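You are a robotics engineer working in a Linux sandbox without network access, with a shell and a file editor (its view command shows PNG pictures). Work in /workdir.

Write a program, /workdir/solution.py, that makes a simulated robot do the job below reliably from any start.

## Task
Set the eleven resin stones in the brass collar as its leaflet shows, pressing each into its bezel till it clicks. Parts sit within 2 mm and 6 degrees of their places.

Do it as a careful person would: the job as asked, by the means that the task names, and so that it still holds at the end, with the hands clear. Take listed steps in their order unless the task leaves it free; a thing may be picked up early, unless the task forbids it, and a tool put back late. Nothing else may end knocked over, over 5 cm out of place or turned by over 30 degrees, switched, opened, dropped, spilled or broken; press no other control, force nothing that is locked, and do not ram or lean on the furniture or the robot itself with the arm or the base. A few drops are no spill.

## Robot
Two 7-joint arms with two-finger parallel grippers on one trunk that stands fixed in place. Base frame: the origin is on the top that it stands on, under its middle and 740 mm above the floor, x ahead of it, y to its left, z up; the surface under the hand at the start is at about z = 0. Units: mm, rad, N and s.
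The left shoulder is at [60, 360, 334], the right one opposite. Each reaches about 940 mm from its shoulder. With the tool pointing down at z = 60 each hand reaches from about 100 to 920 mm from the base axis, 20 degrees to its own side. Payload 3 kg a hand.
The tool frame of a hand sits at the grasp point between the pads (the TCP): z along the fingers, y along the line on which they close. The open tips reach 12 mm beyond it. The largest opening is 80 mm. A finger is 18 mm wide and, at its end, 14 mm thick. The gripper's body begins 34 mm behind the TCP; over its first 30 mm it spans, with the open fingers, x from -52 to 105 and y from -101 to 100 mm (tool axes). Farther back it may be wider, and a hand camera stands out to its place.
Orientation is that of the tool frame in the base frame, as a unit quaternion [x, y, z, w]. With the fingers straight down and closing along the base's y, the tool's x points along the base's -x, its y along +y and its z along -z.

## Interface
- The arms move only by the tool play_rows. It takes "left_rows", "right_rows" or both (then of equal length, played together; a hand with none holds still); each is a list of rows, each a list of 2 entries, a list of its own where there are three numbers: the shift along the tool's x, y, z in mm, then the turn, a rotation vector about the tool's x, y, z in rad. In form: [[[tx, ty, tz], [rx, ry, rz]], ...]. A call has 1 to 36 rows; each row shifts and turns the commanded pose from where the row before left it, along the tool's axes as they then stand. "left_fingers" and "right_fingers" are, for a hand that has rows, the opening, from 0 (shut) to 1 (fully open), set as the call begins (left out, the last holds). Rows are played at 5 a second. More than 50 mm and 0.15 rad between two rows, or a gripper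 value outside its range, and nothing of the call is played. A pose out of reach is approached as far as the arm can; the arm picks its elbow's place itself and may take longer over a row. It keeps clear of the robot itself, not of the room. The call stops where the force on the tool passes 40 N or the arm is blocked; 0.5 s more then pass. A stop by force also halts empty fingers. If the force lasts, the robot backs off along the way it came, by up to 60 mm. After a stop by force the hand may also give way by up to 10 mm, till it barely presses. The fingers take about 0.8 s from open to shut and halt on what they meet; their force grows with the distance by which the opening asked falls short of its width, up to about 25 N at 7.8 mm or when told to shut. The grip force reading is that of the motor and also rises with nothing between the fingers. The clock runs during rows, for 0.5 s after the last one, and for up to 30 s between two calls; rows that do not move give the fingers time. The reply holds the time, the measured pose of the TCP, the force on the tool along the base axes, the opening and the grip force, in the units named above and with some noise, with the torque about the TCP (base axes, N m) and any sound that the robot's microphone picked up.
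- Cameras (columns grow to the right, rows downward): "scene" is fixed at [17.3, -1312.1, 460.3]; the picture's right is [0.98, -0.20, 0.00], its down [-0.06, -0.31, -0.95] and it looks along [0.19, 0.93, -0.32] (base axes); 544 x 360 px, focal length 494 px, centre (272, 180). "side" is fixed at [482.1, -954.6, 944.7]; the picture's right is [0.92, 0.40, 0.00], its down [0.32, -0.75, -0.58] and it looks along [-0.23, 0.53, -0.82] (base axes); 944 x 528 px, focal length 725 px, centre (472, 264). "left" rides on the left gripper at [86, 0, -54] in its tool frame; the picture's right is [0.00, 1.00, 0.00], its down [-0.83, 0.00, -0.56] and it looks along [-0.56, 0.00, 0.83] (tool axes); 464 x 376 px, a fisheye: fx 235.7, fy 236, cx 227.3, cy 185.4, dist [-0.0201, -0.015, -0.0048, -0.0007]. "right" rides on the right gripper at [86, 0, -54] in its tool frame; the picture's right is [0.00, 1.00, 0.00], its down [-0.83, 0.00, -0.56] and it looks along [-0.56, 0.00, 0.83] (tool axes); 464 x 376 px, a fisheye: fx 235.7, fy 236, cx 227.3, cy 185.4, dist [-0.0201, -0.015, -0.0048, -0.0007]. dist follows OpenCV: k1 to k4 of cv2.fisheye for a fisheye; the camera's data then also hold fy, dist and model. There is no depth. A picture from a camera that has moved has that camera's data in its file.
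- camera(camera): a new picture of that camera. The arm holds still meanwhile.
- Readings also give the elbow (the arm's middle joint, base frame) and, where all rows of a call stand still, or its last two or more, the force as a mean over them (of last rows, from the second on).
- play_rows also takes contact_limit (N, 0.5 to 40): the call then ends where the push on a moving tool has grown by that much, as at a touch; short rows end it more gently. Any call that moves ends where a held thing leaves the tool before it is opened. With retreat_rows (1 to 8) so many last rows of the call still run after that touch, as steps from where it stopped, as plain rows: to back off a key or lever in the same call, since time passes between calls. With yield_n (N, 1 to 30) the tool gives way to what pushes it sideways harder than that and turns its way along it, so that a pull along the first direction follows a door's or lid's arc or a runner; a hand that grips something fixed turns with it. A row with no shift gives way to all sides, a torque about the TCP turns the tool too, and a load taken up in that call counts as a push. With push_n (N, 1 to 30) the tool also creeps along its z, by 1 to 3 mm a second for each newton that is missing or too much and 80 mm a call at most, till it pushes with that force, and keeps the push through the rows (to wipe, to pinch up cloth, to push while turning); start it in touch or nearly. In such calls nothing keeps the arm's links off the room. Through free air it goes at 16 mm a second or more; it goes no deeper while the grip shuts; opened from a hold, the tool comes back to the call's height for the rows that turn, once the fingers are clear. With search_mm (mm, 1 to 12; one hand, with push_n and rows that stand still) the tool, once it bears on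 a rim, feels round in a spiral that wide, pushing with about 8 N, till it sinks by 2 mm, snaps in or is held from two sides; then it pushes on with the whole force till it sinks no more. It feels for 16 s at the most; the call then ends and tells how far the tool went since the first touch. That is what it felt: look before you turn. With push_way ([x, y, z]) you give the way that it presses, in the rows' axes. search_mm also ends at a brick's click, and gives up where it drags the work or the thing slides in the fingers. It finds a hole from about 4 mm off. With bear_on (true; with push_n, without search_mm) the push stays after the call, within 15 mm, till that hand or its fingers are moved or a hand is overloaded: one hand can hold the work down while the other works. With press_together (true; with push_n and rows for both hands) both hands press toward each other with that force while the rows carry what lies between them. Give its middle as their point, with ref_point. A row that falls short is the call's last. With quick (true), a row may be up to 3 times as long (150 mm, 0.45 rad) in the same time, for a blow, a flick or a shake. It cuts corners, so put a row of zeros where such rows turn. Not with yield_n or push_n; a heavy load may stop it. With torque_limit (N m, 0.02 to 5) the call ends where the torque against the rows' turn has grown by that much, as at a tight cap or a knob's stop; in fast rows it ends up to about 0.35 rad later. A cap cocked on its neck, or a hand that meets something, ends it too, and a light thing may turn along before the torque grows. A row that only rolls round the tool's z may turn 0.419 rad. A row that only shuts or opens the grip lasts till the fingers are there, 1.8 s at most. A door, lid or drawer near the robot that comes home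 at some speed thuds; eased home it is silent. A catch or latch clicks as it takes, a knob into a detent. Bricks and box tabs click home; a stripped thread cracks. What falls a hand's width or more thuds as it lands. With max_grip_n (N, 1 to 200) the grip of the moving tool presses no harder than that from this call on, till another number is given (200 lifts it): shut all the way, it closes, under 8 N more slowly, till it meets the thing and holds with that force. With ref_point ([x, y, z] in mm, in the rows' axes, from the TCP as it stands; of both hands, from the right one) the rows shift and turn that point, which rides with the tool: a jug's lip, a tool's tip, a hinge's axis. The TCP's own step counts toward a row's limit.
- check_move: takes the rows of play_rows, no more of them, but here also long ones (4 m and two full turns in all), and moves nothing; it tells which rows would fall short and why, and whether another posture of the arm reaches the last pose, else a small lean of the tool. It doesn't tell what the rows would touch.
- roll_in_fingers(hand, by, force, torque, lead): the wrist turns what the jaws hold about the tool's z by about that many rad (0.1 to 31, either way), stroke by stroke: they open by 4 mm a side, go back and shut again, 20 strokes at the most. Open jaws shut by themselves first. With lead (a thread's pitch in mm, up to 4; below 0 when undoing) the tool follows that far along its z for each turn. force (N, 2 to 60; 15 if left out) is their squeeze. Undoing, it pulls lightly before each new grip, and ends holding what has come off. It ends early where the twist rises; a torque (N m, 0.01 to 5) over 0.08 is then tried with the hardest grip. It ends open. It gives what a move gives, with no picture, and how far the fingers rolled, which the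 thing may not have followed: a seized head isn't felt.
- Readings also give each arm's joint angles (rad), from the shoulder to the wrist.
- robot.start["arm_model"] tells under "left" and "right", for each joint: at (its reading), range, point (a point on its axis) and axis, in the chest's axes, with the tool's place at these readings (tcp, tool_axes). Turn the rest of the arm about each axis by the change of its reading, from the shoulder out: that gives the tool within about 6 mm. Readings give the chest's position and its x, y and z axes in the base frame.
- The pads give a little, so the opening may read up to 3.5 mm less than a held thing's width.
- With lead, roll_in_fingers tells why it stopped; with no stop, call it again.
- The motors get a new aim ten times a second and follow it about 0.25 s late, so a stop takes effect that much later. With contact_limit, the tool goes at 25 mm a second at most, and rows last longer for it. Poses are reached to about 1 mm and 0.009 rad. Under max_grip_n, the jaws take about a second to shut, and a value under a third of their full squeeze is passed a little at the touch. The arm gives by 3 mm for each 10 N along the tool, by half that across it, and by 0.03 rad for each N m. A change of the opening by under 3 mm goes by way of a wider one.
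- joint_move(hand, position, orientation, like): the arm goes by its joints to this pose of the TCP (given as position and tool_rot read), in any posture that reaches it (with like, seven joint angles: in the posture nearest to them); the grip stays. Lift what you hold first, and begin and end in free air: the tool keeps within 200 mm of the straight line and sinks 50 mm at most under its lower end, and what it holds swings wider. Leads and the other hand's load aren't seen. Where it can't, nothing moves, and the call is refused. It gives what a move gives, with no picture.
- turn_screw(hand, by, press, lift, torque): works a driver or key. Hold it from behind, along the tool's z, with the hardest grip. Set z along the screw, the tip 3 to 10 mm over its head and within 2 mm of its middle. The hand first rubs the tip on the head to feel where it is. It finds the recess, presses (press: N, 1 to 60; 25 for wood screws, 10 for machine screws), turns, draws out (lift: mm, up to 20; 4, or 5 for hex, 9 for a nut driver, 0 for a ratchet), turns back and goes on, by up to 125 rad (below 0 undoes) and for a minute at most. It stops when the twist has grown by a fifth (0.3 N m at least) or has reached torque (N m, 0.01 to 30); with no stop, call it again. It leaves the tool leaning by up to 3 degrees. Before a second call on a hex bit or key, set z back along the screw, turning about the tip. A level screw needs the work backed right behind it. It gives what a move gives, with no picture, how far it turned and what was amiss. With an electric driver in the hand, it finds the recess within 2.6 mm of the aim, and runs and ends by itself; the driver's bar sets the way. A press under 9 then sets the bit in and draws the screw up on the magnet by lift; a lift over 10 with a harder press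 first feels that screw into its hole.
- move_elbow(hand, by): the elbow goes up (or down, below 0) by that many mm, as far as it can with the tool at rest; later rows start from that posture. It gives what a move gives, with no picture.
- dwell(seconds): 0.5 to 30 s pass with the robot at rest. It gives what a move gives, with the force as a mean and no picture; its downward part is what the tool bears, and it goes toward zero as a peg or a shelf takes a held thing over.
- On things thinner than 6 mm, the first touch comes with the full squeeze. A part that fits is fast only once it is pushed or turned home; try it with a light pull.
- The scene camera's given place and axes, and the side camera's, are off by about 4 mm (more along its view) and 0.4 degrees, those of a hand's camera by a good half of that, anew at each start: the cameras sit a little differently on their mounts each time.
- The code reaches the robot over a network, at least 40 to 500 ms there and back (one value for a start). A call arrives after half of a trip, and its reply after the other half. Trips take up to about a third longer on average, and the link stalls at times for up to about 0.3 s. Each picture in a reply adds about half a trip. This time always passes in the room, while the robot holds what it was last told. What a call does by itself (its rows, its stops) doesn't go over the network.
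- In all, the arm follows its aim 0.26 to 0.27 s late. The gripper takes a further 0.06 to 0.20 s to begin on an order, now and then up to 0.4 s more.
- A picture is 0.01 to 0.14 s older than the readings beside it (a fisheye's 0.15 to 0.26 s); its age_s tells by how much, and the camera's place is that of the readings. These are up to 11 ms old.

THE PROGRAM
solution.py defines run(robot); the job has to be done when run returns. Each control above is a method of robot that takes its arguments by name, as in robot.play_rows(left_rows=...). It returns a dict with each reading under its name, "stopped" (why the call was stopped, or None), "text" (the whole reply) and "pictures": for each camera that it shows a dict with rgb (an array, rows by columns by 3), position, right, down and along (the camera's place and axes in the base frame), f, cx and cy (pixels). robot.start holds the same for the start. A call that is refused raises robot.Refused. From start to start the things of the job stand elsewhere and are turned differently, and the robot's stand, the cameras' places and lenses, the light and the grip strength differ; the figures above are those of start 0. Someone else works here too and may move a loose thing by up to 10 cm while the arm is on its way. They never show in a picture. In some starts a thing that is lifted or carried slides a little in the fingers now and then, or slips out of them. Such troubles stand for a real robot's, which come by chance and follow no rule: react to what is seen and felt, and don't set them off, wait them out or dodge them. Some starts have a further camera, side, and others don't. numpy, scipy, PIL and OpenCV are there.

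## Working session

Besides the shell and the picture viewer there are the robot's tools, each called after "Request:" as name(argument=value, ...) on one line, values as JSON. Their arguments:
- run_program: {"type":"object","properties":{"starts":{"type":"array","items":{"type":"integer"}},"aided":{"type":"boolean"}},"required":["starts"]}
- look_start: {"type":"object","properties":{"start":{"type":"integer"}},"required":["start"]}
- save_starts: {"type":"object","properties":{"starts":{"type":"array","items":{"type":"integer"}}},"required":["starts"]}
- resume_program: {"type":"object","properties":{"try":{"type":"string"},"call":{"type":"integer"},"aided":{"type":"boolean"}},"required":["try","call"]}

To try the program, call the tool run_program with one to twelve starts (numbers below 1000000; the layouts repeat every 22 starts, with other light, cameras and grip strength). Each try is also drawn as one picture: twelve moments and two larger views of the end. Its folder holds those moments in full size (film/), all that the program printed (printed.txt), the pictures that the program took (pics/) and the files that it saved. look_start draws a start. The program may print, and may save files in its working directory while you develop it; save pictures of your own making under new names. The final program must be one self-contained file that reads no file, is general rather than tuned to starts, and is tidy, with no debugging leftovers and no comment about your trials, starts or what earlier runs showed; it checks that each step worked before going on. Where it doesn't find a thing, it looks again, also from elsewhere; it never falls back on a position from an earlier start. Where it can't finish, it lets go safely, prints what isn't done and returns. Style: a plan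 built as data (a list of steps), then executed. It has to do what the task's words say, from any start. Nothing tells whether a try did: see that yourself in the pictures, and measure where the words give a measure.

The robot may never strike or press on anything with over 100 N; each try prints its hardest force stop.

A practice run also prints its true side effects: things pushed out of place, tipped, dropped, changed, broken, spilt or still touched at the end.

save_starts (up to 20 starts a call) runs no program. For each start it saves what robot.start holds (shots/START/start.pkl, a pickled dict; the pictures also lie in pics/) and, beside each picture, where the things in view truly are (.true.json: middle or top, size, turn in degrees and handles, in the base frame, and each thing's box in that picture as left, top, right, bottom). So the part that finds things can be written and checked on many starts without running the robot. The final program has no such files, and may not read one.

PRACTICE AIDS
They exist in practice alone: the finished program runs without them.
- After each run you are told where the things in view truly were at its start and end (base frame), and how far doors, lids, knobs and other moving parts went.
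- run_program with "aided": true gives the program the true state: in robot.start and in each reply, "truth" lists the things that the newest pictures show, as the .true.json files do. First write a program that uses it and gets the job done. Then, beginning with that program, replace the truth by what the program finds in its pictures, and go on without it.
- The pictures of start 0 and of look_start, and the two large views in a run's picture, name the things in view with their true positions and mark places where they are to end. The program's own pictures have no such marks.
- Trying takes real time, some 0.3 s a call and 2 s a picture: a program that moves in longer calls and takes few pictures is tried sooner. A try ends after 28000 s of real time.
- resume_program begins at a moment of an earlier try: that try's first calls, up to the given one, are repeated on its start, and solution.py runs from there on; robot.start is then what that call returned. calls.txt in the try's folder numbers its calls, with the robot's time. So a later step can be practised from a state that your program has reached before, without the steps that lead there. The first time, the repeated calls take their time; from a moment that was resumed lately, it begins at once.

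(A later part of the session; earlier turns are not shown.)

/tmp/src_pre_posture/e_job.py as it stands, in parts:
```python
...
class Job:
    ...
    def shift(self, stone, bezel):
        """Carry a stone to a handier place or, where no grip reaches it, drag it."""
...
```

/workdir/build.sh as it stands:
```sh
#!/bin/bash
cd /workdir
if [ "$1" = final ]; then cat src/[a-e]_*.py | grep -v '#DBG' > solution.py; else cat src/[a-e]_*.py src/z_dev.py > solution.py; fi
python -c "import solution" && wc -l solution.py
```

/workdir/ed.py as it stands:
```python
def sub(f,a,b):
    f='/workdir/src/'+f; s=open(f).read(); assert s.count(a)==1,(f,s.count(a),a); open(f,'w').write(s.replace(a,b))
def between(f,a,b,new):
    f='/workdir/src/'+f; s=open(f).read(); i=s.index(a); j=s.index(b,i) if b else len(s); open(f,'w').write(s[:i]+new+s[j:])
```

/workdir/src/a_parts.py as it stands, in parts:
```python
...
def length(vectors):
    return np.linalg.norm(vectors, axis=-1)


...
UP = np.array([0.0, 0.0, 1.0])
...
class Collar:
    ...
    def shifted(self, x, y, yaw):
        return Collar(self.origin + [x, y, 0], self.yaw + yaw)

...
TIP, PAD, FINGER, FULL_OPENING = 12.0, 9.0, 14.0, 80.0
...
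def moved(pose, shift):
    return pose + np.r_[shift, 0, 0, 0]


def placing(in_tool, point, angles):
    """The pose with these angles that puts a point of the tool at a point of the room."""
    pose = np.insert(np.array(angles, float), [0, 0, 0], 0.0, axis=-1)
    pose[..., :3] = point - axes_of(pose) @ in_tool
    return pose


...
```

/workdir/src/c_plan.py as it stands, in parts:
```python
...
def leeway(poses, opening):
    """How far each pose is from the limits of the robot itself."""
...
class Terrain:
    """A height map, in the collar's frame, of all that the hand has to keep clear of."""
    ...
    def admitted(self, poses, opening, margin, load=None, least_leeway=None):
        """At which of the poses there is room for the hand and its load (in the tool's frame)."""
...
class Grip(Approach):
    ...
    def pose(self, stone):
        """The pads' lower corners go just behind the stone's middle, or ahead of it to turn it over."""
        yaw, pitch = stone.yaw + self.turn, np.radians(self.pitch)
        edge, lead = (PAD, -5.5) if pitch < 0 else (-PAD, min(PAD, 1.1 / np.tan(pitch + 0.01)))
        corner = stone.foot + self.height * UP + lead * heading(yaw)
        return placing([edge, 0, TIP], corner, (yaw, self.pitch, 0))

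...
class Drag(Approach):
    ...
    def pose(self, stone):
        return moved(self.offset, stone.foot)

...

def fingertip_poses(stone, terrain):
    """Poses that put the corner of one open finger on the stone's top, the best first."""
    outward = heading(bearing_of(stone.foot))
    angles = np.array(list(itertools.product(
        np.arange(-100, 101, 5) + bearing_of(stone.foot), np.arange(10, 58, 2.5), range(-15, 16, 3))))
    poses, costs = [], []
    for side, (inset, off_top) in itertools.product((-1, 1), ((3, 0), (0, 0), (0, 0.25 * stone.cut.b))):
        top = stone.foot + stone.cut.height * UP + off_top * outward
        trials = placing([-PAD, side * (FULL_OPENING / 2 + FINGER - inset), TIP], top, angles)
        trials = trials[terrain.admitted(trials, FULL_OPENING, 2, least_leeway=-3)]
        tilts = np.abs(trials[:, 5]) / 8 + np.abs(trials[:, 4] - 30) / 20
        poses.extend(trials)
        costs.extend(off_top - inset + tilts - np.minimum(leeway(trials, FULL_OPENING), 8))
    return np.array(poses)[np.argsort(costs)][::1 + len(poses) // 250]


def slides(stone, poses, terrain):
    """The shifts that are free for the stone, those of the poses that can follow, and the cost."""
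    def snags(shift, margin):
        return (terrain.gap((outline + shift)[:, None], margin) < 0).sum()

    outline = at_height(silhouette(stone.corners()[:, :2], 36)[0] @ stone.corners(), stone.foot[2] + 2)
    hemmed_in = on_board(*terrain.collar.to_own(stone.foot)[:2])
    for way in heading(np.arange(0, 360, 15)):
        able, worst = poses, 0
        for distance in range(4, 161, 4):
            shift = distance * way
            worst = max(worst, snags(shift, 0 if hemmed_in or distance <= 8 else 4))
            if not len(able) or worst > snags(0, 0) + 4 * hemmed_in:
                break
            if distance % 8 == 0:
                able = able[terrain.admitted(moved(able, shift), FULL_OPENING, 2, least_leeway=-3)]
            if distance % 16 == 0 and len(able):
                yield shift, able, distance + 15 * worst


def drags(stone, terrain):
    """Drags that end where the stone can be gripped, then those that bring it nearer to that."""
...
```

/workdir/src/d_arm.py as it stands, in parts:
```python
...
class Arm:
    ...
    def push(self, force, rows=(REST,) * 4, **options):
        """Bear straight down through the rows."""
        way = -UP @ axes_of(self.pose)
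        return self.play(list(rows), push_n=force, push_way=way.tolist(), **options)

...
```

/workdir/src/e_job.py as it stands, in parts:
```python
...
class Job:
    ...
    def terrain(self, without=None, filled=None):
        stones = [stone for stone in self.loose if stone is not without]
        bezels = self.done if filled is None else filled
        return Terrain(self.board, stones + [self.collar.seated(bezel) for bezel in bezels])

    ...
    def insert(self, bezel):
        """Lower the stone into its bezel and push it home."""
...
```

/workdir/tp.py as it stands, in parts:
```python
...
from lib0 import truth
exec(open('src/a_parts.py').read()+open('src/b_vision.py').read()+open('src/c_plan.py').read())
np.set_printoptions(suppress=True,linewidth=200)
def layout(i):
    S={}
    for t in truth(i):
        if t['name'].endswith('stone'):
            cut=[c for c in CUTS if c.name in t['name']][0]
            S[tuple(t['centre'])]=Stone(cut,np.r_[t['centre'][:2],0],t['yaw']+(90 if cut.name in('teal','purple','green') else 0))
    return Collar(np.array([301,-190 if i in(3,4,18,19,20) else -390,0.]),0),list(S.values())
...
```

```bash
cd /workdir && cat > /tmp/e6.py <<'EOF'
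import sys; sys.path.insert(0,'/workdir')
from ed import *
sub('c_plan.py','''def fingertip_poses(stone, terrain):''','''def bearing_down(poses, terrain):
    """Those of the poses that leave room for the open hand when it sinks under its own push."""
    return poses[terrain.admitted(moved(poses, -2.5 * UP), FULL_OPENING, 2, least_leeway=-3)]


def fingertip_poses(stone, terrain):''')
sub('c_plan.py','''        trials = placing([-PAD, side * (FULL_OPENING / 2 + FINGER - inset), TIP], top, angles)
        trials = trials[terrain.admitted(trials, FULL_OPENING, 2, least_leeway=-3)]
''','''        corner = [-PAD, side * (FULL_OPENING / 2 + FINGER - inset), TIP]
        trials = bearing_down(placing(corner, top, angles), terrain)
''')
sub('c_plan.py','''                able = able[terrain.admitted(moved(able, shift), FULL_OPENING, 2, least_leeway=-3)]
''','''                able = moved(bearing_down(moved(able, shift), terrain), -shift)
''')
EOF
python /tmp/e6.py; ./build.sh; export OMP_NUM_THREADS=1
(timeout 560 python tp.py 0 1 2 3 4 5 6 7 8 9 10 11 > /tmp/a.txt) & (timeout 560 python tp.py 12 13 14 15 16 17 18 19 20 21 > /tmp/b.txt); wait; cat /tmp/a.txt /tmp/b.txt
cat > tp4.py <<'EOF'
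from tp import *
rng=np.random.default_rng(0)
for i,name,pos in ((3,'red',(167,-350)),(19,'red',(107,-257))):
    for n in range(5):
        c,S=layout(i); s=min(S,key=lambda q:length(q.foot[:2]-pos)); T=Terrain(c.shifted(*rng.normal(0,.8,2),0),[q for q in S if q is not s and q.cut.name not in('teal','orange','purple')])
        s.foot=s.foot+np.r_[rng.normal(-0.5,1.2,2),0]; g=next(drags(s,T),None)
        print(i,s.foot.round(1),g and (g.offset.round(1),g.shift.round(),leeway(g.pose(s)[None],80).round(1)),flush=True)
EOF
timeout 300 python tp4.py
```

```text
1683 solution.py
0 17s or(194,-284) drag a-52p30 lw9 [15  4] | gr(361,-250) drag a-42p30 lw66 [14  8] grip a46p0
1 18s pu(286,-254) drag a-99p30 lw9 [14  8] | bl(208,-350) drag a-32p35 lw11 [ 0 64]
2 12s or(138,-252) drag a-49p38 lw8 [15  4] grip a38p44
3 17s te(411,-441) grip a63p10 | or(170,-250) grip a15p40 | pu(202,-79) grip a-37p25 | re(167,-350) drag a20p58 lw1 [48  0] | bl(195,-294) drag a48p32 lw11 [ 8 14]
4 4s te(414,-412) grip a-35p10 | pu(110,-81) grip a-65p35 | re(162,-257) grip a7p44 | re(252,-50) grip a34p40 | gr(394,75) grip a45p10
5 12s or(218,-504) drag a-12p30 lw23 [-15   4] | pu(161,-197) grip a-7p30 | bl(156,-248) grip a3p44
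6 15s pu(334,-541) grip a-20p0 | bl(180,-349) drag a-39p40r-3 lw5 [17 62]
7 21s te(415,-643) grip a86p10 | or(135,-258) drag a-46p40 lw10 [31  8] grip a5p40 | re(254,-524) drag a86p30 lw22 [-14  -8]
8 45s or(148,-276) drag a-46p42 lw9 [23 23] grip a-30p40 | pu(364,-245) drag a-51p30 lw57 [15  4] grip a46p10 | re(214,-462) drag a51p30 lw34 [-4 15] | bl(185,-333) drag a-42p40 lw11 [ 0 48] grip a42p44
9 22s or(180,-284) drag a-45p35 lw12 [31  8] | pu(168,-203) grip a11p30 | bl(216,-326) drag a-4p45 lw16 [-102  102] grip a3p44
10 11s pu(349,-528) drag a-95p30 lw13 [ -8 -14] | pu(154,-223) grip a-16p35
11 3s 
12 24s or(177,-351) drag a-40p40r-3 lw2 [25 93] | or(216,-497) drag a9p30 lw34 [-8 14] | re(470,-174) drag a85p30 lw23 [-8 14] grip a-26p0
13 13s re(148,-433) drag a40p42 lw10 [  0 -32] grip a-15p44
14 23s re(221,-485) drag a45p30 lw49 [-11  11] | re(429,-132) drag a-24p30 lw84 [-16   0]
15 17s or(141,-225) grip a-14p40 | bl(167,-337) drag a-51p45 lw-1 [24 42] grip a45p44 | gr(395,-252) drag a-3p30 lw105 [ 0 16]
16 30s or(283,-253) drag a-99p30 lw9 [14  8] | pu(256,-100) drag a-79p30 lw29 [  0 -32] grip a70p0
17 31s or(261,-245) drag a13p30 lw39 [15  4] | pu(264,-527) drag a-99p30 lw9 [ -8 -14] | pu(205,-134) grip a10p10 | bl(218,-279) drag a-30p35 lw38 [-4 15]
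18 12s or(195,-320) drag a41p38 lw18 [ 28 -16] | pu(140,-24) grip a-67p35 | re(180,-277) grip a43p40 | gr(368,-43) grip a23p0 | gr(284,84) grip a27p10
19 31s pu(161,44) drag a-79p30 lw13 [ -4 -15] grip a-58p25 | re(107,-257) drag a-50p55r-3 lw5 [23 23] grip a1p44 | bl(182,-284) drag a-49p35 lw14 [16  0] | gr(436,0) grip a-65p20
20 11s or(171,-270) drag a-49p35 lw13 [ 0 32] | pu(428,-377) grip a36p10 | pu(200,63) grip a56p0
21 3s gr(439,-200) grip a-4p20
3 [ 167.3 -350.4    0. ] (array([  5.4, -51. ,  27. ,   0.1,  57.5,   0. ]), array([48.,  0.,  0.]), array([0.8]))
3 [ 168.1 -349.4    0. ] (array([  5.8, -50.9,  27. ,   0.6,  57.5,   0. ]), array([48.,  0.,  0.]), array([1.7]))
3 [ 165.8 -350.5    0. ] (array([  5.4, -51. ,  27. ,   0.2,  57.5,   0. ]), array([48.,  0.,  0.]), array([-0.7]))
3 [ 165.  -351.4    0. ] (array([  5. , -51. ,  27. ,  -0.3,  57.5,   0. ]), array([48.,  0.,  0.]), array([-1.5]))
3 [ 167.  -349.2    0. ] (array([  5.9, -50.9,  27. ,   0.7,  57.5,   0. ]), array([48.,  0.,  0.]), array([0.6]))
19 [ 105.7 -257.1    0. ] (array([-25.7,  44.3,  27. ,  36.1,  57.5,   0. ]), array([16., 28.,  0.]), array([4.]))
19 [ 105.6 -258.6    0. ] (array([-17.4,  48.2,  27. ,  25.8,  57.5,   0. ]), array([16., 28.,  0.]), array([3.1]))
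19 [ 105.3 -257.8    0. ] (array([-17.7,  48.1,  27. ,  26.1,  57.5,   0. ]), array([16., 28.,  0.]), array([3.7]))
19 [ 106.8 -257.1    0. ] (array([-22.3,  46.9,  24.5,  30.6,  55. ,  -3. ]), array([23., 23.,  0.]), array([4.6]))
19 [ 107.4 -255.7    0. ] (array([-26.2,  44.8,  24.5,  35.5,  55. ,  -3. ]), array([28., 16.,  0.]), array([5.8]))
```

```bash
cd /workdir && cat build.sh && cat src/a_parts.py src/b_vision.py
```

```text
#!/bin/bash
cd /workdir
if [ "$1" = final ]; then cat src/[a-e]_*.py | grep -v '#DBG' > solution.py; else cat src/[a-e]_*.py src/z_dev.py > solution.py; fi
python -c "import solution" && wc -l solution.py
"""Set the eleven resin stones in the brass collar, in the order of its leaflet.

The right arm does the work and its hand camera does the looking. Lengths are in mm and angles
in degrees. A pose of the tool is (x, y, z, yaw, pitch, roll): all angles zero is fingers down,
closing along y, and pitch tilts the fingertips towards the side that carries the camera.
"""
import itertools
import re
from dataclasses import dataclass, replace
from functools import cache, cached_property

import cv2
import numpy as np
from scipy.ndimage import gaussian_filter1d, gaussian_laplace, map_coordinates
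from scipy.optimize import least_squares
from scipy.spatial.transform import Rotation


class Setback(Exception):
    """A step did not go as intended."""


def wrap(angle, period=360.0):
    return (angle + period / 2) % period - period / 2


def heading(yaw):
    yaw = np.radians(yaw)
    return np.stack([np.cos(yaw), np.sin(yaw), 0 * yaw], axis=-1)


def spin(yaw):
    return np.array([heading(yaw), heading(yaw + 90), UP]).T


def length(vectors):
    return np.linalg.norm(vectors, axis=-1)


def unit(vectors):
    return vectors / length(vectors)[..., None]


def at_height(points, z):
    return np.c_[points[:, :2], np.broadcast_to(z, len(points))]


UP = np.array([0.0, 0.0, 1.0])


# The stones and the collar ------------------------------------------------------------------

WALL = 8.0          # height of a stone's upright side
UPRIGHT, ON_SIDE, UPSIDE_DOWN = 0, 90, 180


@dataclass(frozen=True)
class Cut:
    """A kind of stone: half sizes a and b along its own x and y, no sides if it is domed."""
    name: str
    sides: int
    a: float
    b: float
    thickness: float
    hues: tuple         # the range of its hue
    tint: tuple         # weights of red, green and blue that set it off from other things
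    lie: int = UPRIGHT  # its turn about its own x

    @cache
    def lying(self, lie):
        return replace(self, lie=lie)

    @property
    def oval(self):
        return self.a != self.b

    @property
    def period(self):
        """The turn that leaves the outline as it was, or None for a round stone."""
        if self.lie == ON_SIDE:
            return 360
        return 360 / self.sides if self.sides else 180 if self.oval else None

    @property
    def height(self):
        return self.corners[:, 2].max()

    @property
    def least_relief(self):
        """The contrast, in per cent, that its facets or the highlight on its dome always give."""
        return 0.12 * self.sides if self.sides else 1.4

    def outline(self):
        if self.sides:
            turns = (np.arange(self.sides) + 0.5) * 360 / self.sides + 90 * (self.lie == ON_SIDE)
            return heading(turns) * self.a / np.cos(np.pi / self.sides)
        return heading(np.arange(0, 360, 12)) * [self.a, self.b, 0]

    @cached_property
    def corners(self):
        """Points that span the stone, taken from the spot on the ground under its middle."""
        slope = np.array([0, 0.4, 0.8, 1.45])
        layers = [(1, 0), (0.5, 1)] if self.sides else zip(np.cos(slope), np.sin(slope))
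        layers = [(1, 0)] + [(scale, WALL + share * (self.thickness - WALL)) for scale, share in layers]
        points = np.vstack([at_height(scale * self.outline(), z - self.thickness / 2) for scale, z in layers])
        points = Rotation.from_euler("x", self.lie, degrees=True).apply(points)
        return points - points[:, 2].min() * UP

    @cached_property
    def crown(self):
        """The corners of the part that shows its colour: upright faces mostly mirror the ground."""
        return at_height(self.corners, np.maximum(self.corners[:, 2], 0.55 * self.height))

    def width(self, yaw):
        """Width between fingers whose tool is turned by yaw against the stone."""
        return np.ptp(self.corners @ heading(yaw + 90))

    def rim(self, outside, count=30):
        """Points that far outside the outline, and the outward normals there."""
        if self.sides:
            reach = self.a * np.tan(np.pi / self.sides) * np.linspace(-0.7, 0.7, count // self.sides)
            turns = np.repeat(np.arange(self.sides) * 360 / self.sides, len(reach))
            normals = heading(turns)
            points = self.a * normals + np.tile(reach, self.sides)[:, None] * np.cross(UP, normals)
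        else:
            points = self.outline()
            normals = unit(points / [self.a ** 2, self.b ** 2, 1])
        return points + outside * normals, normals


TEAL = Cut("teal", 0, 15.0, 11.0, 13.0, (160, 200), (-1.0, 0.5, 0.5))
ORANGE = Cut("orange", 4, 9.0, 9.0, 12.0, (14, 34), (1.0, -1.4, 0.4))
PURPLE = Cut("purple", 0, 11.5, 8.0, 13.0, (246, 310), (0.66, -1.1, 0.44))
RED = Cut("red", 0, 8.0, 8.0, 13.0, (-25, 14), (1.0, -1.2, 0.2))
BLUE = Cut("blue", 0, 10.5, 10.5, 13.0, (204, 244), (-0.5, -0.5, 1.0))
GREEN = Cut("green", 6, 10.4, 10.4, 12.0, (90, 156), (-0.6, 1.0, -0.4))
CUTS = (TEAL, ORANGE, PURPLE, RED, BLUE, GREEN)


@dataclass(eq=False)
class Stone:
    cut: Cut
    foot: np.ndarray    # middle of its underside
    yaw: float
    match: float = 1.0  # how well its picture fits the cut, 0 to 1

    def corners(self):
        return self.cut.corners @ spin(self.yaw).T + self.foot

    def crown(self):
        return self.cut.crown @ spin(self.yaw).T + self.foot

    def among(self, others, within):
        """Whether one of the others is of the same cut and lies that near."""
        return any(other.cut.name == self.cut.name and length(other.foot - self.foot) < within
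                   for other in others)


@dataclass(frozen=True)
class Bezel:
    cut: Cut
    x: float
    y: float

    def __str__(self):
        return ("middle " if self.y == 0 else "left " if self.y > 0 else "right ") + self.cut.name


# The collar's own frame: origin under the teal bezel at table height, x towards the clasp.
BEZELS = [Bezel(TEAL, 0.0, 0.0)] + [
    Bezel(cut, x, side * y)
    for cut, x, y in ((ORANGE, 10.15, 36.75), (PURPLE, 31.9, 65.65), (RED, 62.4, 81.8),
                      (BLUE, -32.1, 21.35), (GREEN, -10.8, 64.8))
    for side in (1, -1)]
BOARD_TOP, SEAT, PLATE_TOP, RIM_TOP, PIN_TOP = 19.0, 23.0, 23.6, 26.3, 31.0
BOARD = (-69.5, 181.0, 125.0)                       # from x, to x, half width
OUTER_EDGE = (48.5, 100.9, 106.7)                   # ellipses: middle x, half length, half width
INNER_EDGE = (89.7, 70.0, 69.3)
PLATE_END = 81.0
NECK = np.array([67.0, 0.0, BOARD_TOP])             # bare board inside the collar
PINS = ((-55.0, 0.0), (-11.0, 88.7), (56.0, 107.7), (82.0, 88.0), (168.0, 0.0))
LEAFLET_FOOT, LEAFLET_SLOPE, LEAFLET_TOP = 187.0, 1.6, 270.0
BENCH_HALF_WIDTH, CLUTTER_TOP = 338.0, 55.0         # other people's things stand beyond the bench


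def in_ellipse(x, y, ellipse, grow=0.0):
    middle, a, b = ellipse
    return np.hypot((x - middle) / (a + grow), y / (b + grow)) < 1


def on_plate(x, y):
    return in_ellipse(x, y, OUTER_EDGE) & ~in_ellipse(x, y, INNER_EDGE) & (x < PLATE_END)


def on_board(x, y, grow=0.0):
    return (x > BOARD[0] - grow) & (x < BOARD[1] + grow) & (np.abs(y) < BOARD[2] + grow)


def ground_height(x, y):
    """The height at which a loose stone rests there; it rides up on the edge of the plate."""
    ring = 6 * heading(np.arange(0, 360, 30))
    share = min(2 * on_plate(x + ring[:, 0], y + ring[:, 1]).mean(), 1)
    return BOARD_TOP + share * (RIM_TOP - 1 - BOARD_TOP) if on_board(x, y, grow=3) else 0.0


def rim_lines():
    """Points along the tops of all the bezels' rims, and the normals there."""
    rims = [b.cut.rim(1.3 if b.cut.sides else 1.1) for b in BEZELS]
    points = np.vstack([rim + [b.x, b.y, RIM_TOP] for b, (rim, _) in zip(BEZELS, rims)])
    return points, np.vstack([normals for _, normals in rims])


def plate_lines():
    """Points along the two edges of the brass plate, and the normals that point off it."""
    points, normals = [], []
    for (middle, a, b), extent, sign in ((OUTER_EDGE, 103, 1), (INNER_EDGE, 74, -1)):
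        ring = heading(180 + np.linspace(-extent, extent, 60))
        points.append(ring * [a, b, 0] + [middle, 0, PLATE_TOP])
        normals.append(sign * unit(ring * [b, a, 0]))
    return np.vstack(points), np.vstack(normals)


RIM_LINES, PLATE_LINES = rim_lines(), plate_lines()


@dataclass(frozen=True)
class Collar:
    origin: np.ndarray
    yaw: float

    def to_base(self, points):
        return np.asarray(points) @ spin(self.yaw).T + self.origin

    def to_own(self, points):
        return (np.asarray(points) - self.origin) @ spin(self.yaw)

    def shifted(self, x, y, yaw):
        return Collar(self.origin + [x, y, 0], self.yaw + yaw)

    def seated(self, bezel):
        return Stone(bezel.cut, self.to_base([bezel.x, bezel.y, SEAT]), self.yaw)


# The hand -----------------------------------------------------------------------------------

TIP, PAD, FINGER, FULL_OPENING = 12.0, 9.0, 14.0, 80.0
LENS = np.array([86.0, 0.0, -54.0])


def axes_of(pose):
    return Rotation.from_euler("ZXY", pose[..., [3, 5, 4]] + [0, 0, 180], degrees=True).as_matrix()


def pose_of(position, quaternion):
    yaw, roll, pitch = Rotation.from_quat(quaternion).as_euler("ZXY", degrees=True)
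    return np.r_[position, yaw, wrap(pitch - 180), roll]


def moved(pose, shift):
    return pose + np.r_[shift, 0, 0, 0]


def placing(in_tool, point, angles):
    """The pose with these angles that puts a point of the tool at a point of the room."""
    pose = np.insert(np.array(angles, float), [0, 0, 0], 0.0, axis=-1)
    pose[..., :3] = point - axes_of(pose) @ in_tool
    return pose


def shell(low, high, spacing):
    """Points over the faces of a box."""
    lines = [np.linspace(a, b, int(np.ceil((b - a) / spacing)) + 1) for a, b in zip(low, high)]
    points = np.array(list(itertools.product(*lines)))
    return points[((points == low) | (points == high)).any(axis=1)]


def finger_points():
    """One shut finger: a straight tip, then a shank that slants outwards."""
    points = shell((-PAD, 0, -34), (PAD, FINGER, TIP), 4.6)
    points[:, 1] += np.clip(-6 - points[:, 2], 0, 20)
    return points


FINGER_POINTS = finger_points()
BODY_BOXES = (((-20, -101, -46), (20, 101, -34), 9), ((-31, -101, -90), (31, 101, -46), 14),
              ((-52, -17, -82), (-31, 17, -47), 9), ((-50, -50, -260), (50, 50, -110), 50))
CAMERA_POINTS = np.array([(x, y, z) for x, z in ((111, -66), (96, -49), (90, -84), (76, -69))
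                          for y in (-12.5, 0, 12.5)])
BODY_POINTS = np.vstack([shell(*box) for box in BODY_BOXES] + [CAMERA_POINTS])
BODY_EDGES = np.vstack([shell(low, high, 36) for low, high, _ in BODY_BOXES[:3]] + [CAMERA_POINTS])


def fingers(opening):
    left = FINGER_POINTS + [0, opening / 2, 0]
    return left, left * [1, -1, 1]


# Looking ------------------------------------------------------------------------------------

class Shot:
    """A picture of the hand camera, with its colours balanced on the white body of the hand."""

    def __init__(self, picture, pose, opening, mount):
        self.data = picture
        left, _, right = np.linalg.svd(np.array([picture[k] for k in ("right", "down", "along")]).T)
        self.given_axes = left @ right
        self.remount(mount)
        rgb = picture["rgb"].astype(np.float32)
        rows, columns = rgb.shape[:2]
        white = np.median(rgb[-20:, columns // 3:-columns // 3].reshape(-1, 3), axis=0) + 1
        self.rgb = rgb * np.clip(white.mean() / white, 0.9, 1.1).astype(np.float32)
        self.light = 255 * (self.rgb / 255) ** 2.2
        smooth = cv2.GaussianBlur(self.rgb, (0, 0), 0.7)
        self.hue = wrap(cv2.cvtColor(smooth, cv2.COLOR_RGB2HSV)[..., 0] - 150) + 150
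        self.saturation = np.ptp(smooth, axis=2) / (smooth.max(axis=2) + 8)
        self.shares = smooth / (smooth.sum(axis=2, keepdims=True) + 15)
        self.free = self.unhidden(pose, opening)

    def remount(self, mount):
        """Correct the camera's place by a shift and a rotation vector in its own axes."""
        self.origin = np.array(self.data["position"]) + self.given_axes @ mount[:3]
        self.axes = self.given_axes @ Rotation.from_rotvec(mount[3:], degrees=True).as_matrix()

    def bent(self, angle):
        return angle * np.polyval(np.r_[self.data["dist"][::-1], 1], angle ** 2)

    def project(self, points):
        local = (points - self.origin) @ self.axes
        radius = np.hypot(local[..., 0], local[..., 1]) + 1e-9
        scale = self.bent(np.minimum(np.arctan2(radius, local[..., 2]), 1.4)) / radius
        data = self.data
        return local[..., :2] * scale[..., None] * [data["f"], data["fy"]] + [data["cx"], data["cy"]]

    def locate(self, pixel, z):
        """The point at height z that shows at this pixel."""
        data = self.data
        offset = (pixel - [data["cx"], data["cy"]]) / [data["f"], data["fy"]]
        radius, angles = np.hypot(*offset) + 1e-9, np.linspace(0, 1.4, 400)
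        angle = np.interp(radius, self.bent(angles), angles)
        ray = self.axes @ np.r_[offset / radius * np.sin(angle), np.cos(angle)]
        return self.origin + ray * (z - self.origin[2]) / min(ray[2], -0.05)

    def unhidden(self, pose, opening):
        """Mask of the pixels that show the room, not the hand or the lens's black border."""
        mask = np.zeros(self.hue.shape, np.uint8)
        cv2.circle(mask, (int(self.data["cx"]), int(self.data["cy"])), int(0.97 * self.data["f"]), 1, -1)
        for part in (*fingers(opening), shell((-31, -101, -60), (31, 101, -34), 20)):
            pixels = self.project(part @ axes_of(pose).T + pose[:3])
            cv2.fillConvexPoly(mask, cv2.convexHull(pixels.astype(np.int32)), 0)
        return cv2.erode(mask, np.ones((9, 9), np.uint8), borderValue=0)

    def shows(self, pixels):
        return self.sample(self.free, pixels, order=0) > 0

    def faces(self, stone, obliquity=0.8):
        """Whether the picture shows all of the stone, and steeply enough to be trusted."""
        x, y, z = self.origin - stone.foot
        return np.hypot(x, y) < obliquity * z and self.shows(self.project(stone.corners())).mean() > 0.8

    def covers(self, stone, pixel, slack=3):
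        """Whether the stone shows within slack of that pixel."""
        hull = cv2.convexHull(self.project(stone.corners()).astype(np.float32))
        return cv2.pointPolygonTest(hull, pixel.tolist(), True) > -slack

    @staticmethod
    def sample(image, pixels, order=1):
        return map_coordinates(image, [pixels[..., 1], pixels[..., 0]], order=order)

    def profiles(self, image, pixels, normals, reach):
        """The image's values along lines through the pixels, and the distances along them."""
        steps = np.arange(-reach, reach + 0.1, 0.25)
        return self.sample(image, pixels[:, None] + steps[:, None] * normals[:, None]), steps


def half_level(profiles):
    """Where each profile falls from its first level to its last, in pixels from its middle."""
    first, last = profiles[:, :3].mean(axis=1), profiles[:, -3:].mean(axis=1)
    share = np.clip((profiles - last[:, None]) / (first - last + 1e-6)[:, None], 0, 1)
    return (share.sum(axis=1) - profiles.shape[1] / 2) * 0.25, first, last


def spot_collar(shot):
    """A rough place of the collar from the shape of its brass plate, or None."""
    cell, half = 3.0, 42
    cells = np.arange(-170, 171) * cell
    x, y = np.meshgrid(cells + shot.origin[0], cells + shot.origin[1], indexing="ij")
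    pixels = shot.project(np.dstack([x, y, np.full_like(x, PLATE_TOP)]))
    hue, saturation = shot.sample(shot.hue, pixels, 0), shot.sample(shot.saturation, pixels)
    brass = (hue > 38) & (hue < 62) & (saturation > 0.42)
    bright = shot.sample(shot.rgb[..., 0], pixels)
    dark = (saturation < 0.25) & (bright < 100) & shot.shows(pixels)
    evidence = (brass * 1.0 - dark).astype(np.float32)
    u, v = np.meshgrid(*[np.arange(-half, half + 1) * cell] * 2, indexing="ij")
    best = (0.45, None)
    for yaw in range(-180, 180, 4):
        own = np.dstack([u, v, 0 * u]) @ spin(yaw) + [OUTER_EDGE[0], 0, 0]
        plate = on_plate(own[..., 0], own[..., 1])
        ground = in_ellipse(own[..., 0], own[..., 1], OUTER_EDGE, 14) & ~plate
        pattern = (plate / plate.sum() - ground / ground.sum()).astype(np.float32) / 2
        scores = cv2.matchTemplate(evidence, pattern, cv2.TM_CCORR)
        i, j = np.unravel_index(scores.argmax(), scores.shape)
        if scores[i, j] > best[0]:
            middle = np.array([x[i + half, 0], y[0, j + half], 0])
            best = (scores[i, j], Collar(middle - OUTER_EDGE[0] * heading(yaw), yaw))
    return best[1]


def trace_collar(shot, collar, reach):
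    """Find the collar's lines within reach (pixels) of where they should be.

    Returns the points of the collar that were seen, their pixels and the lines' normals there.
    """
    found = []
    for lines in (RIM_LINES, PLATE_LINES):
        own, outward = lines
        points = collar.to_base(own)
        pixels = shot.project(points)
        along = shot.project(collar.to_base(own + 0.1 * np.cross(UP, outward))) - pixels
        normals = unit(along[:, ::-1] * [-1, 1])
        if lines is RIM_LINES:
            values, steps = shot.profiles(1 - shot.saturation, pixels, normals, reach + 2)
            base = np.maximum(values[:, :3].mean(axis=1), values[:, -3:].mean(axis=1))
            rise = values.max(axis=1) - base
            weights = np.clip(values - (base + 0.35 * rise)[:, None], 0, None)
            offsets = weights @ steps / (weights.sum(axis=1) + 1e-9)
            good = (base < 0.65) & (rise > 0.1)
        else:
            offsets, brass, board = half_level(shot.profiles(shot.rgb[..., 0], pixels, normals, reach + 2)[0])
            side_hidden = ((shot.origin - points) * (outward @ spin(collar.yaw).T)).sum(axis=1) < 10
            good = (brass > 1.5 * board) & side_hidden
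        good &= shot.shows(pixels)
        found.append((own[good], (pixels + offsets[:, None] * normals)[good], normals[good]))
    return [np.vstack(part) for part in zip(*found)]


def fit_collar(shots, collar, reaches, mount=None):
    """Refine the collar's place and, if one is given, the camera's mount.

    Returns both, and the number of traced points in each picture that agree with the fit.
    """
    def apply(change):
        if mount is not None:
            for shot in shots:
                shot.remount(mount + change[3:])
        return collar.shifted(*change[:3])

    def misses(change):
        trial = apply(change)
        parts = [((shot.project(trial.to_base(own)) - pixels) * normals).sum(axis=1)
                 for shot, (own, pixels, normals) in zip(shots, traces)]
        return np.concatenate(parts + [0.1 * change])

    change = np.zeros(3 if mount is None else 9)
    for reach in reaches:
        traces = [trace_collar(shot, apply(change), reach) for shot in shots]
        change = least_squares(misses, change, loss="soft_l1", f_scale=0.3).x
    agreeing = (np.abs(misses(change)[:-len(change)]) < 0.7).sum() / len(shots)
    return apply(change), None if mount is None else mount + change[3:], agreeing


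def silhouette(pixels, count=48):
    """Points spread round the hull of the pixels, as weights of them, and their normals."""
    hull = cv2.convexHull(pixels.astype(np.float32), returnPoints=False).ravel()
    sides = pixels[np.roll(hull, -1)] - pixels[hull]
    ends = np.r_[0, np.cumsum(np.linalg.norm(sides, axis=1))]
    place = np.interp((np.arange(count) + 0.5) / count * ends[-1], ends, np.arange(len(ends)))
    side, weights = place.astype(int), np.zeros((count, len(pixels)))
    weights[np.arange(count), hull[side]] = 1 - place % 1
    weights[np.arange(count), np.roll(hull, -1)[side]] += place % 1
    return weights, unit(sides[side, ::-1] * [1, -1])


def fit_stone(shot, stone, reaches=(3, 2, 2), slide=None):
    """Refine a stone's place and turn on its outline in the picture; its height is kept.

    A stone between the pads can only move along slide, and only its two free ends count.
    """
    corners = stone.cut.crown if slide is None else stone.cut.corners
    mix = np.array(stone.cut.tint, np.float32)
    tint, tinge = shot.light @ mix, shot.rgb @ mix / (shot.rgb.sum(axis=2) + 15)

    def changed(change):
        if slide is not None:
            return Stone(stone.cut, stone.foot + change[0] * slide, stone.yaw)
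        return Stone(stone.cut, stone.foot + [*change[:2], 0], stone.yaw + change[2])

    def pixels_at(change):
        trial = changed(change)
        return shot.project(corners @ spin(trial.yaw).T + trial.foot)

    def misses(change):
        gaps = ((weights @ pixels_at(change) - edges) * normals).sum(axis=1) + change[3]
        return np.r_[gaps[sharp], change * [0.01, 0.01, 0.02, 0.1]]

    change = np.zeros(4)
    for reach in reaches:
        weights, normals = silhouette(pixels_at(change))
        if slide is not None:
            weights, normals = (part[np.abs(normals[:, 1]) > 0.75] for part in (weights, normals))
        expected = weights @ pixels_at(change) + change[3] * normals
        values, steps = shot.profiles(tint, expected, normals, reach + 3)
        shares, _ = shot.profiles(tinge, expected, normals, reach + 3)
        fall = -gaussian_filter1d(shares, 3, axis=1, order=1)[:, 12:-12]
        steepest = fall.argmax(axis=1) + 12
        window = np.take_along_axis(values, steepest[:, None] + np.arange(-11, 12), axis=1)
        edges = expected + (steps[steepest] + half_level(window)[0])[:, None] * normals
        sharp = fall.max(axis=1) > 0.004
        change = least_squares(misses, change, loss="cauchy", f_scale=0.4).x
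    return replace(changed(change), match=(np.abs(misses(change)[:-4]) < 0.8).sum() / len(sharp))


def patches(shot, cut):
    """The hulls of the picture's patches of that stone's colour, at a weak and a strong level."""
    tinge = (shot.shares @ cut.tint) * (shot.hue > cut.hues[0]) * (shot.hue < cut.hues[1])
    for level in (0.08, 0.125):
        mask = (tinge > level).astype(np.uint8)
        for operation in (cv2.MORPH_CLOSE, cv2.MORPH_OPEN):
            mask = cv2.morphologyEx(mask, operation, np.ones((3, 3), np.uint8))
        contours, _ = cv2.findContours(mask, cv2.RETR_EXTERNAL, cv2.CHAIN_APPROX_NONE)
        yield from (cv2.convexHull(c)[:, 0].astype(np.float32) for c in contours if cv2.contourArea(c) > 15)


def stone_from_patch(shot, cut, hull, floor):
    """The stone, lying at that height, that would give this patch; None if the size is wrong."""
    moments = cv2.moments(hull)
    middle = np.array([moments["m10"], moments["m01"]]) / moments["m00"]
    foot = shot.locate(middle, floor + 0.62 * cut.height) - 0.62 * cut.height * UP
    ways = heading(np.arange(0, 360, 10))[:, :2].T
    guesses = [Stone(cut, foot, yaw) for yaw in np.arange(0, cut.period or 1, 7.5)]

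    def unlikeness(stone):
        excess = (shot.project(stone.crown()) @ ways).max(axis=0) - (hull @ ways).max(axis=0)
        return np.std(excess + np.roll(excess, 18))

    guess = min(guesses, key=unlikeness)
    area = cv2.contourArea(cv2.convexHull(shot.project(guess.crown()).astype(np.float32)))
    if not 0.45 < moments["m00"] / area < 1.8:
        return None
    turns = (0, 180) if cut.lie == ON_SIDE else (0,)
    fits = [fit_stone(shot, replace(guess, yaw=guess.yaw + turn)) for turn in turns]
    return max(fits, key=lambda stone: stone.match)


def relief(shot, stone):
    """The contrast of facets and highlights on a stone's top, in per cent; its underside has none."""
    cut, grey = stone.cut, shot.rgb.mean(axis=2)
    rings = np.vstack([scale * cut.rim(0)[0] for scale in np.linspace(0.1, 0.6 if cut.sides else 0.72, 12)])
    pixels = shot.project(at_height(rings, cut.thickness) @ spin(stone.yaw).T + stone.foot)
    bends = shot.sample(gaussian_laplace(grey, 1.1), pixels)
    glints = np.clip(np.median(bends) - bends, 0, None)
    return 100 * np.sqrt(np.mean(glints ** 2)) / (shot.sample(grey, pixels).mean() + 10)


def likeliest_stone(shot, cut, hull, floor):
    """The stone that gives this patch: lying flat, unless it clearly fits better on its side."""
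    stone = stone_from_patch(shot, cut, hull, floor)
    match = stone.match if stone else 0.0
    toppled = stone_from_patch(shot, cut.lying(ON_SIDE), hull, floor) if match < 0.85 else None
    if toppled and toppled.match > max(0.6, match + 0.12):
        return toppled
    return stone if match > 0.4 else None


def way_up(shot, stone):
    """The same stone, but upside down if a close picture from above shows its plain underside."""
    close = shot.faces(stone, obliquity=0.45) and length(shot.origin - stone.foot) < 175
    if close and stone.cut.lie == UPRIGHT and stone.match > 0.7 and relief(shot, stone) < stone.cut.least_relief:
        return fit_stone(shot, replace(stone, cut=stone.cut.lying(UPSIDE_DOWN)))
    return stone


def find_stones(shot, collar, known=()):
    """The stones on and round the board that this picture shows, other than the known ones."""
    def place(pixel, floor):
        return collar.to_own(shot.locate(pixel, collar.origin[2] + floor + 6))[:2]

    stones = []
    for cut in CUTS:
        for hull in patches(shot, cut):
            middle = hull.mean(axis=0)
            settled = [*known, *(stone for stone in stones if stone.match > 0.85)]
            if any(stone.cut.name == cut.name and shot.covers(stone, middle) for stone in settled):
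                continue
            floor = ground_height(*place(middle, 0.0))
            if floor:
                floor = max(ground_height(*place(middle, PLATE_TOP)), BOARD_TOP)
            x, y = place(middle, floor)
            if -280 < x < LEAFLET_FOOT + 15 and abs(y) < BENCH_HALF_WIDTH + 5:
                stone = likeliest_stone(shot, cut, hull, collar.origin[2] + floor)
                stones += [stone] if stone else []
    stones.sort(key=lambda stone: -stone.match)
    return [stone for k, stone in enumerate(stones) if not stone.among(stones[:k], 12)]
```

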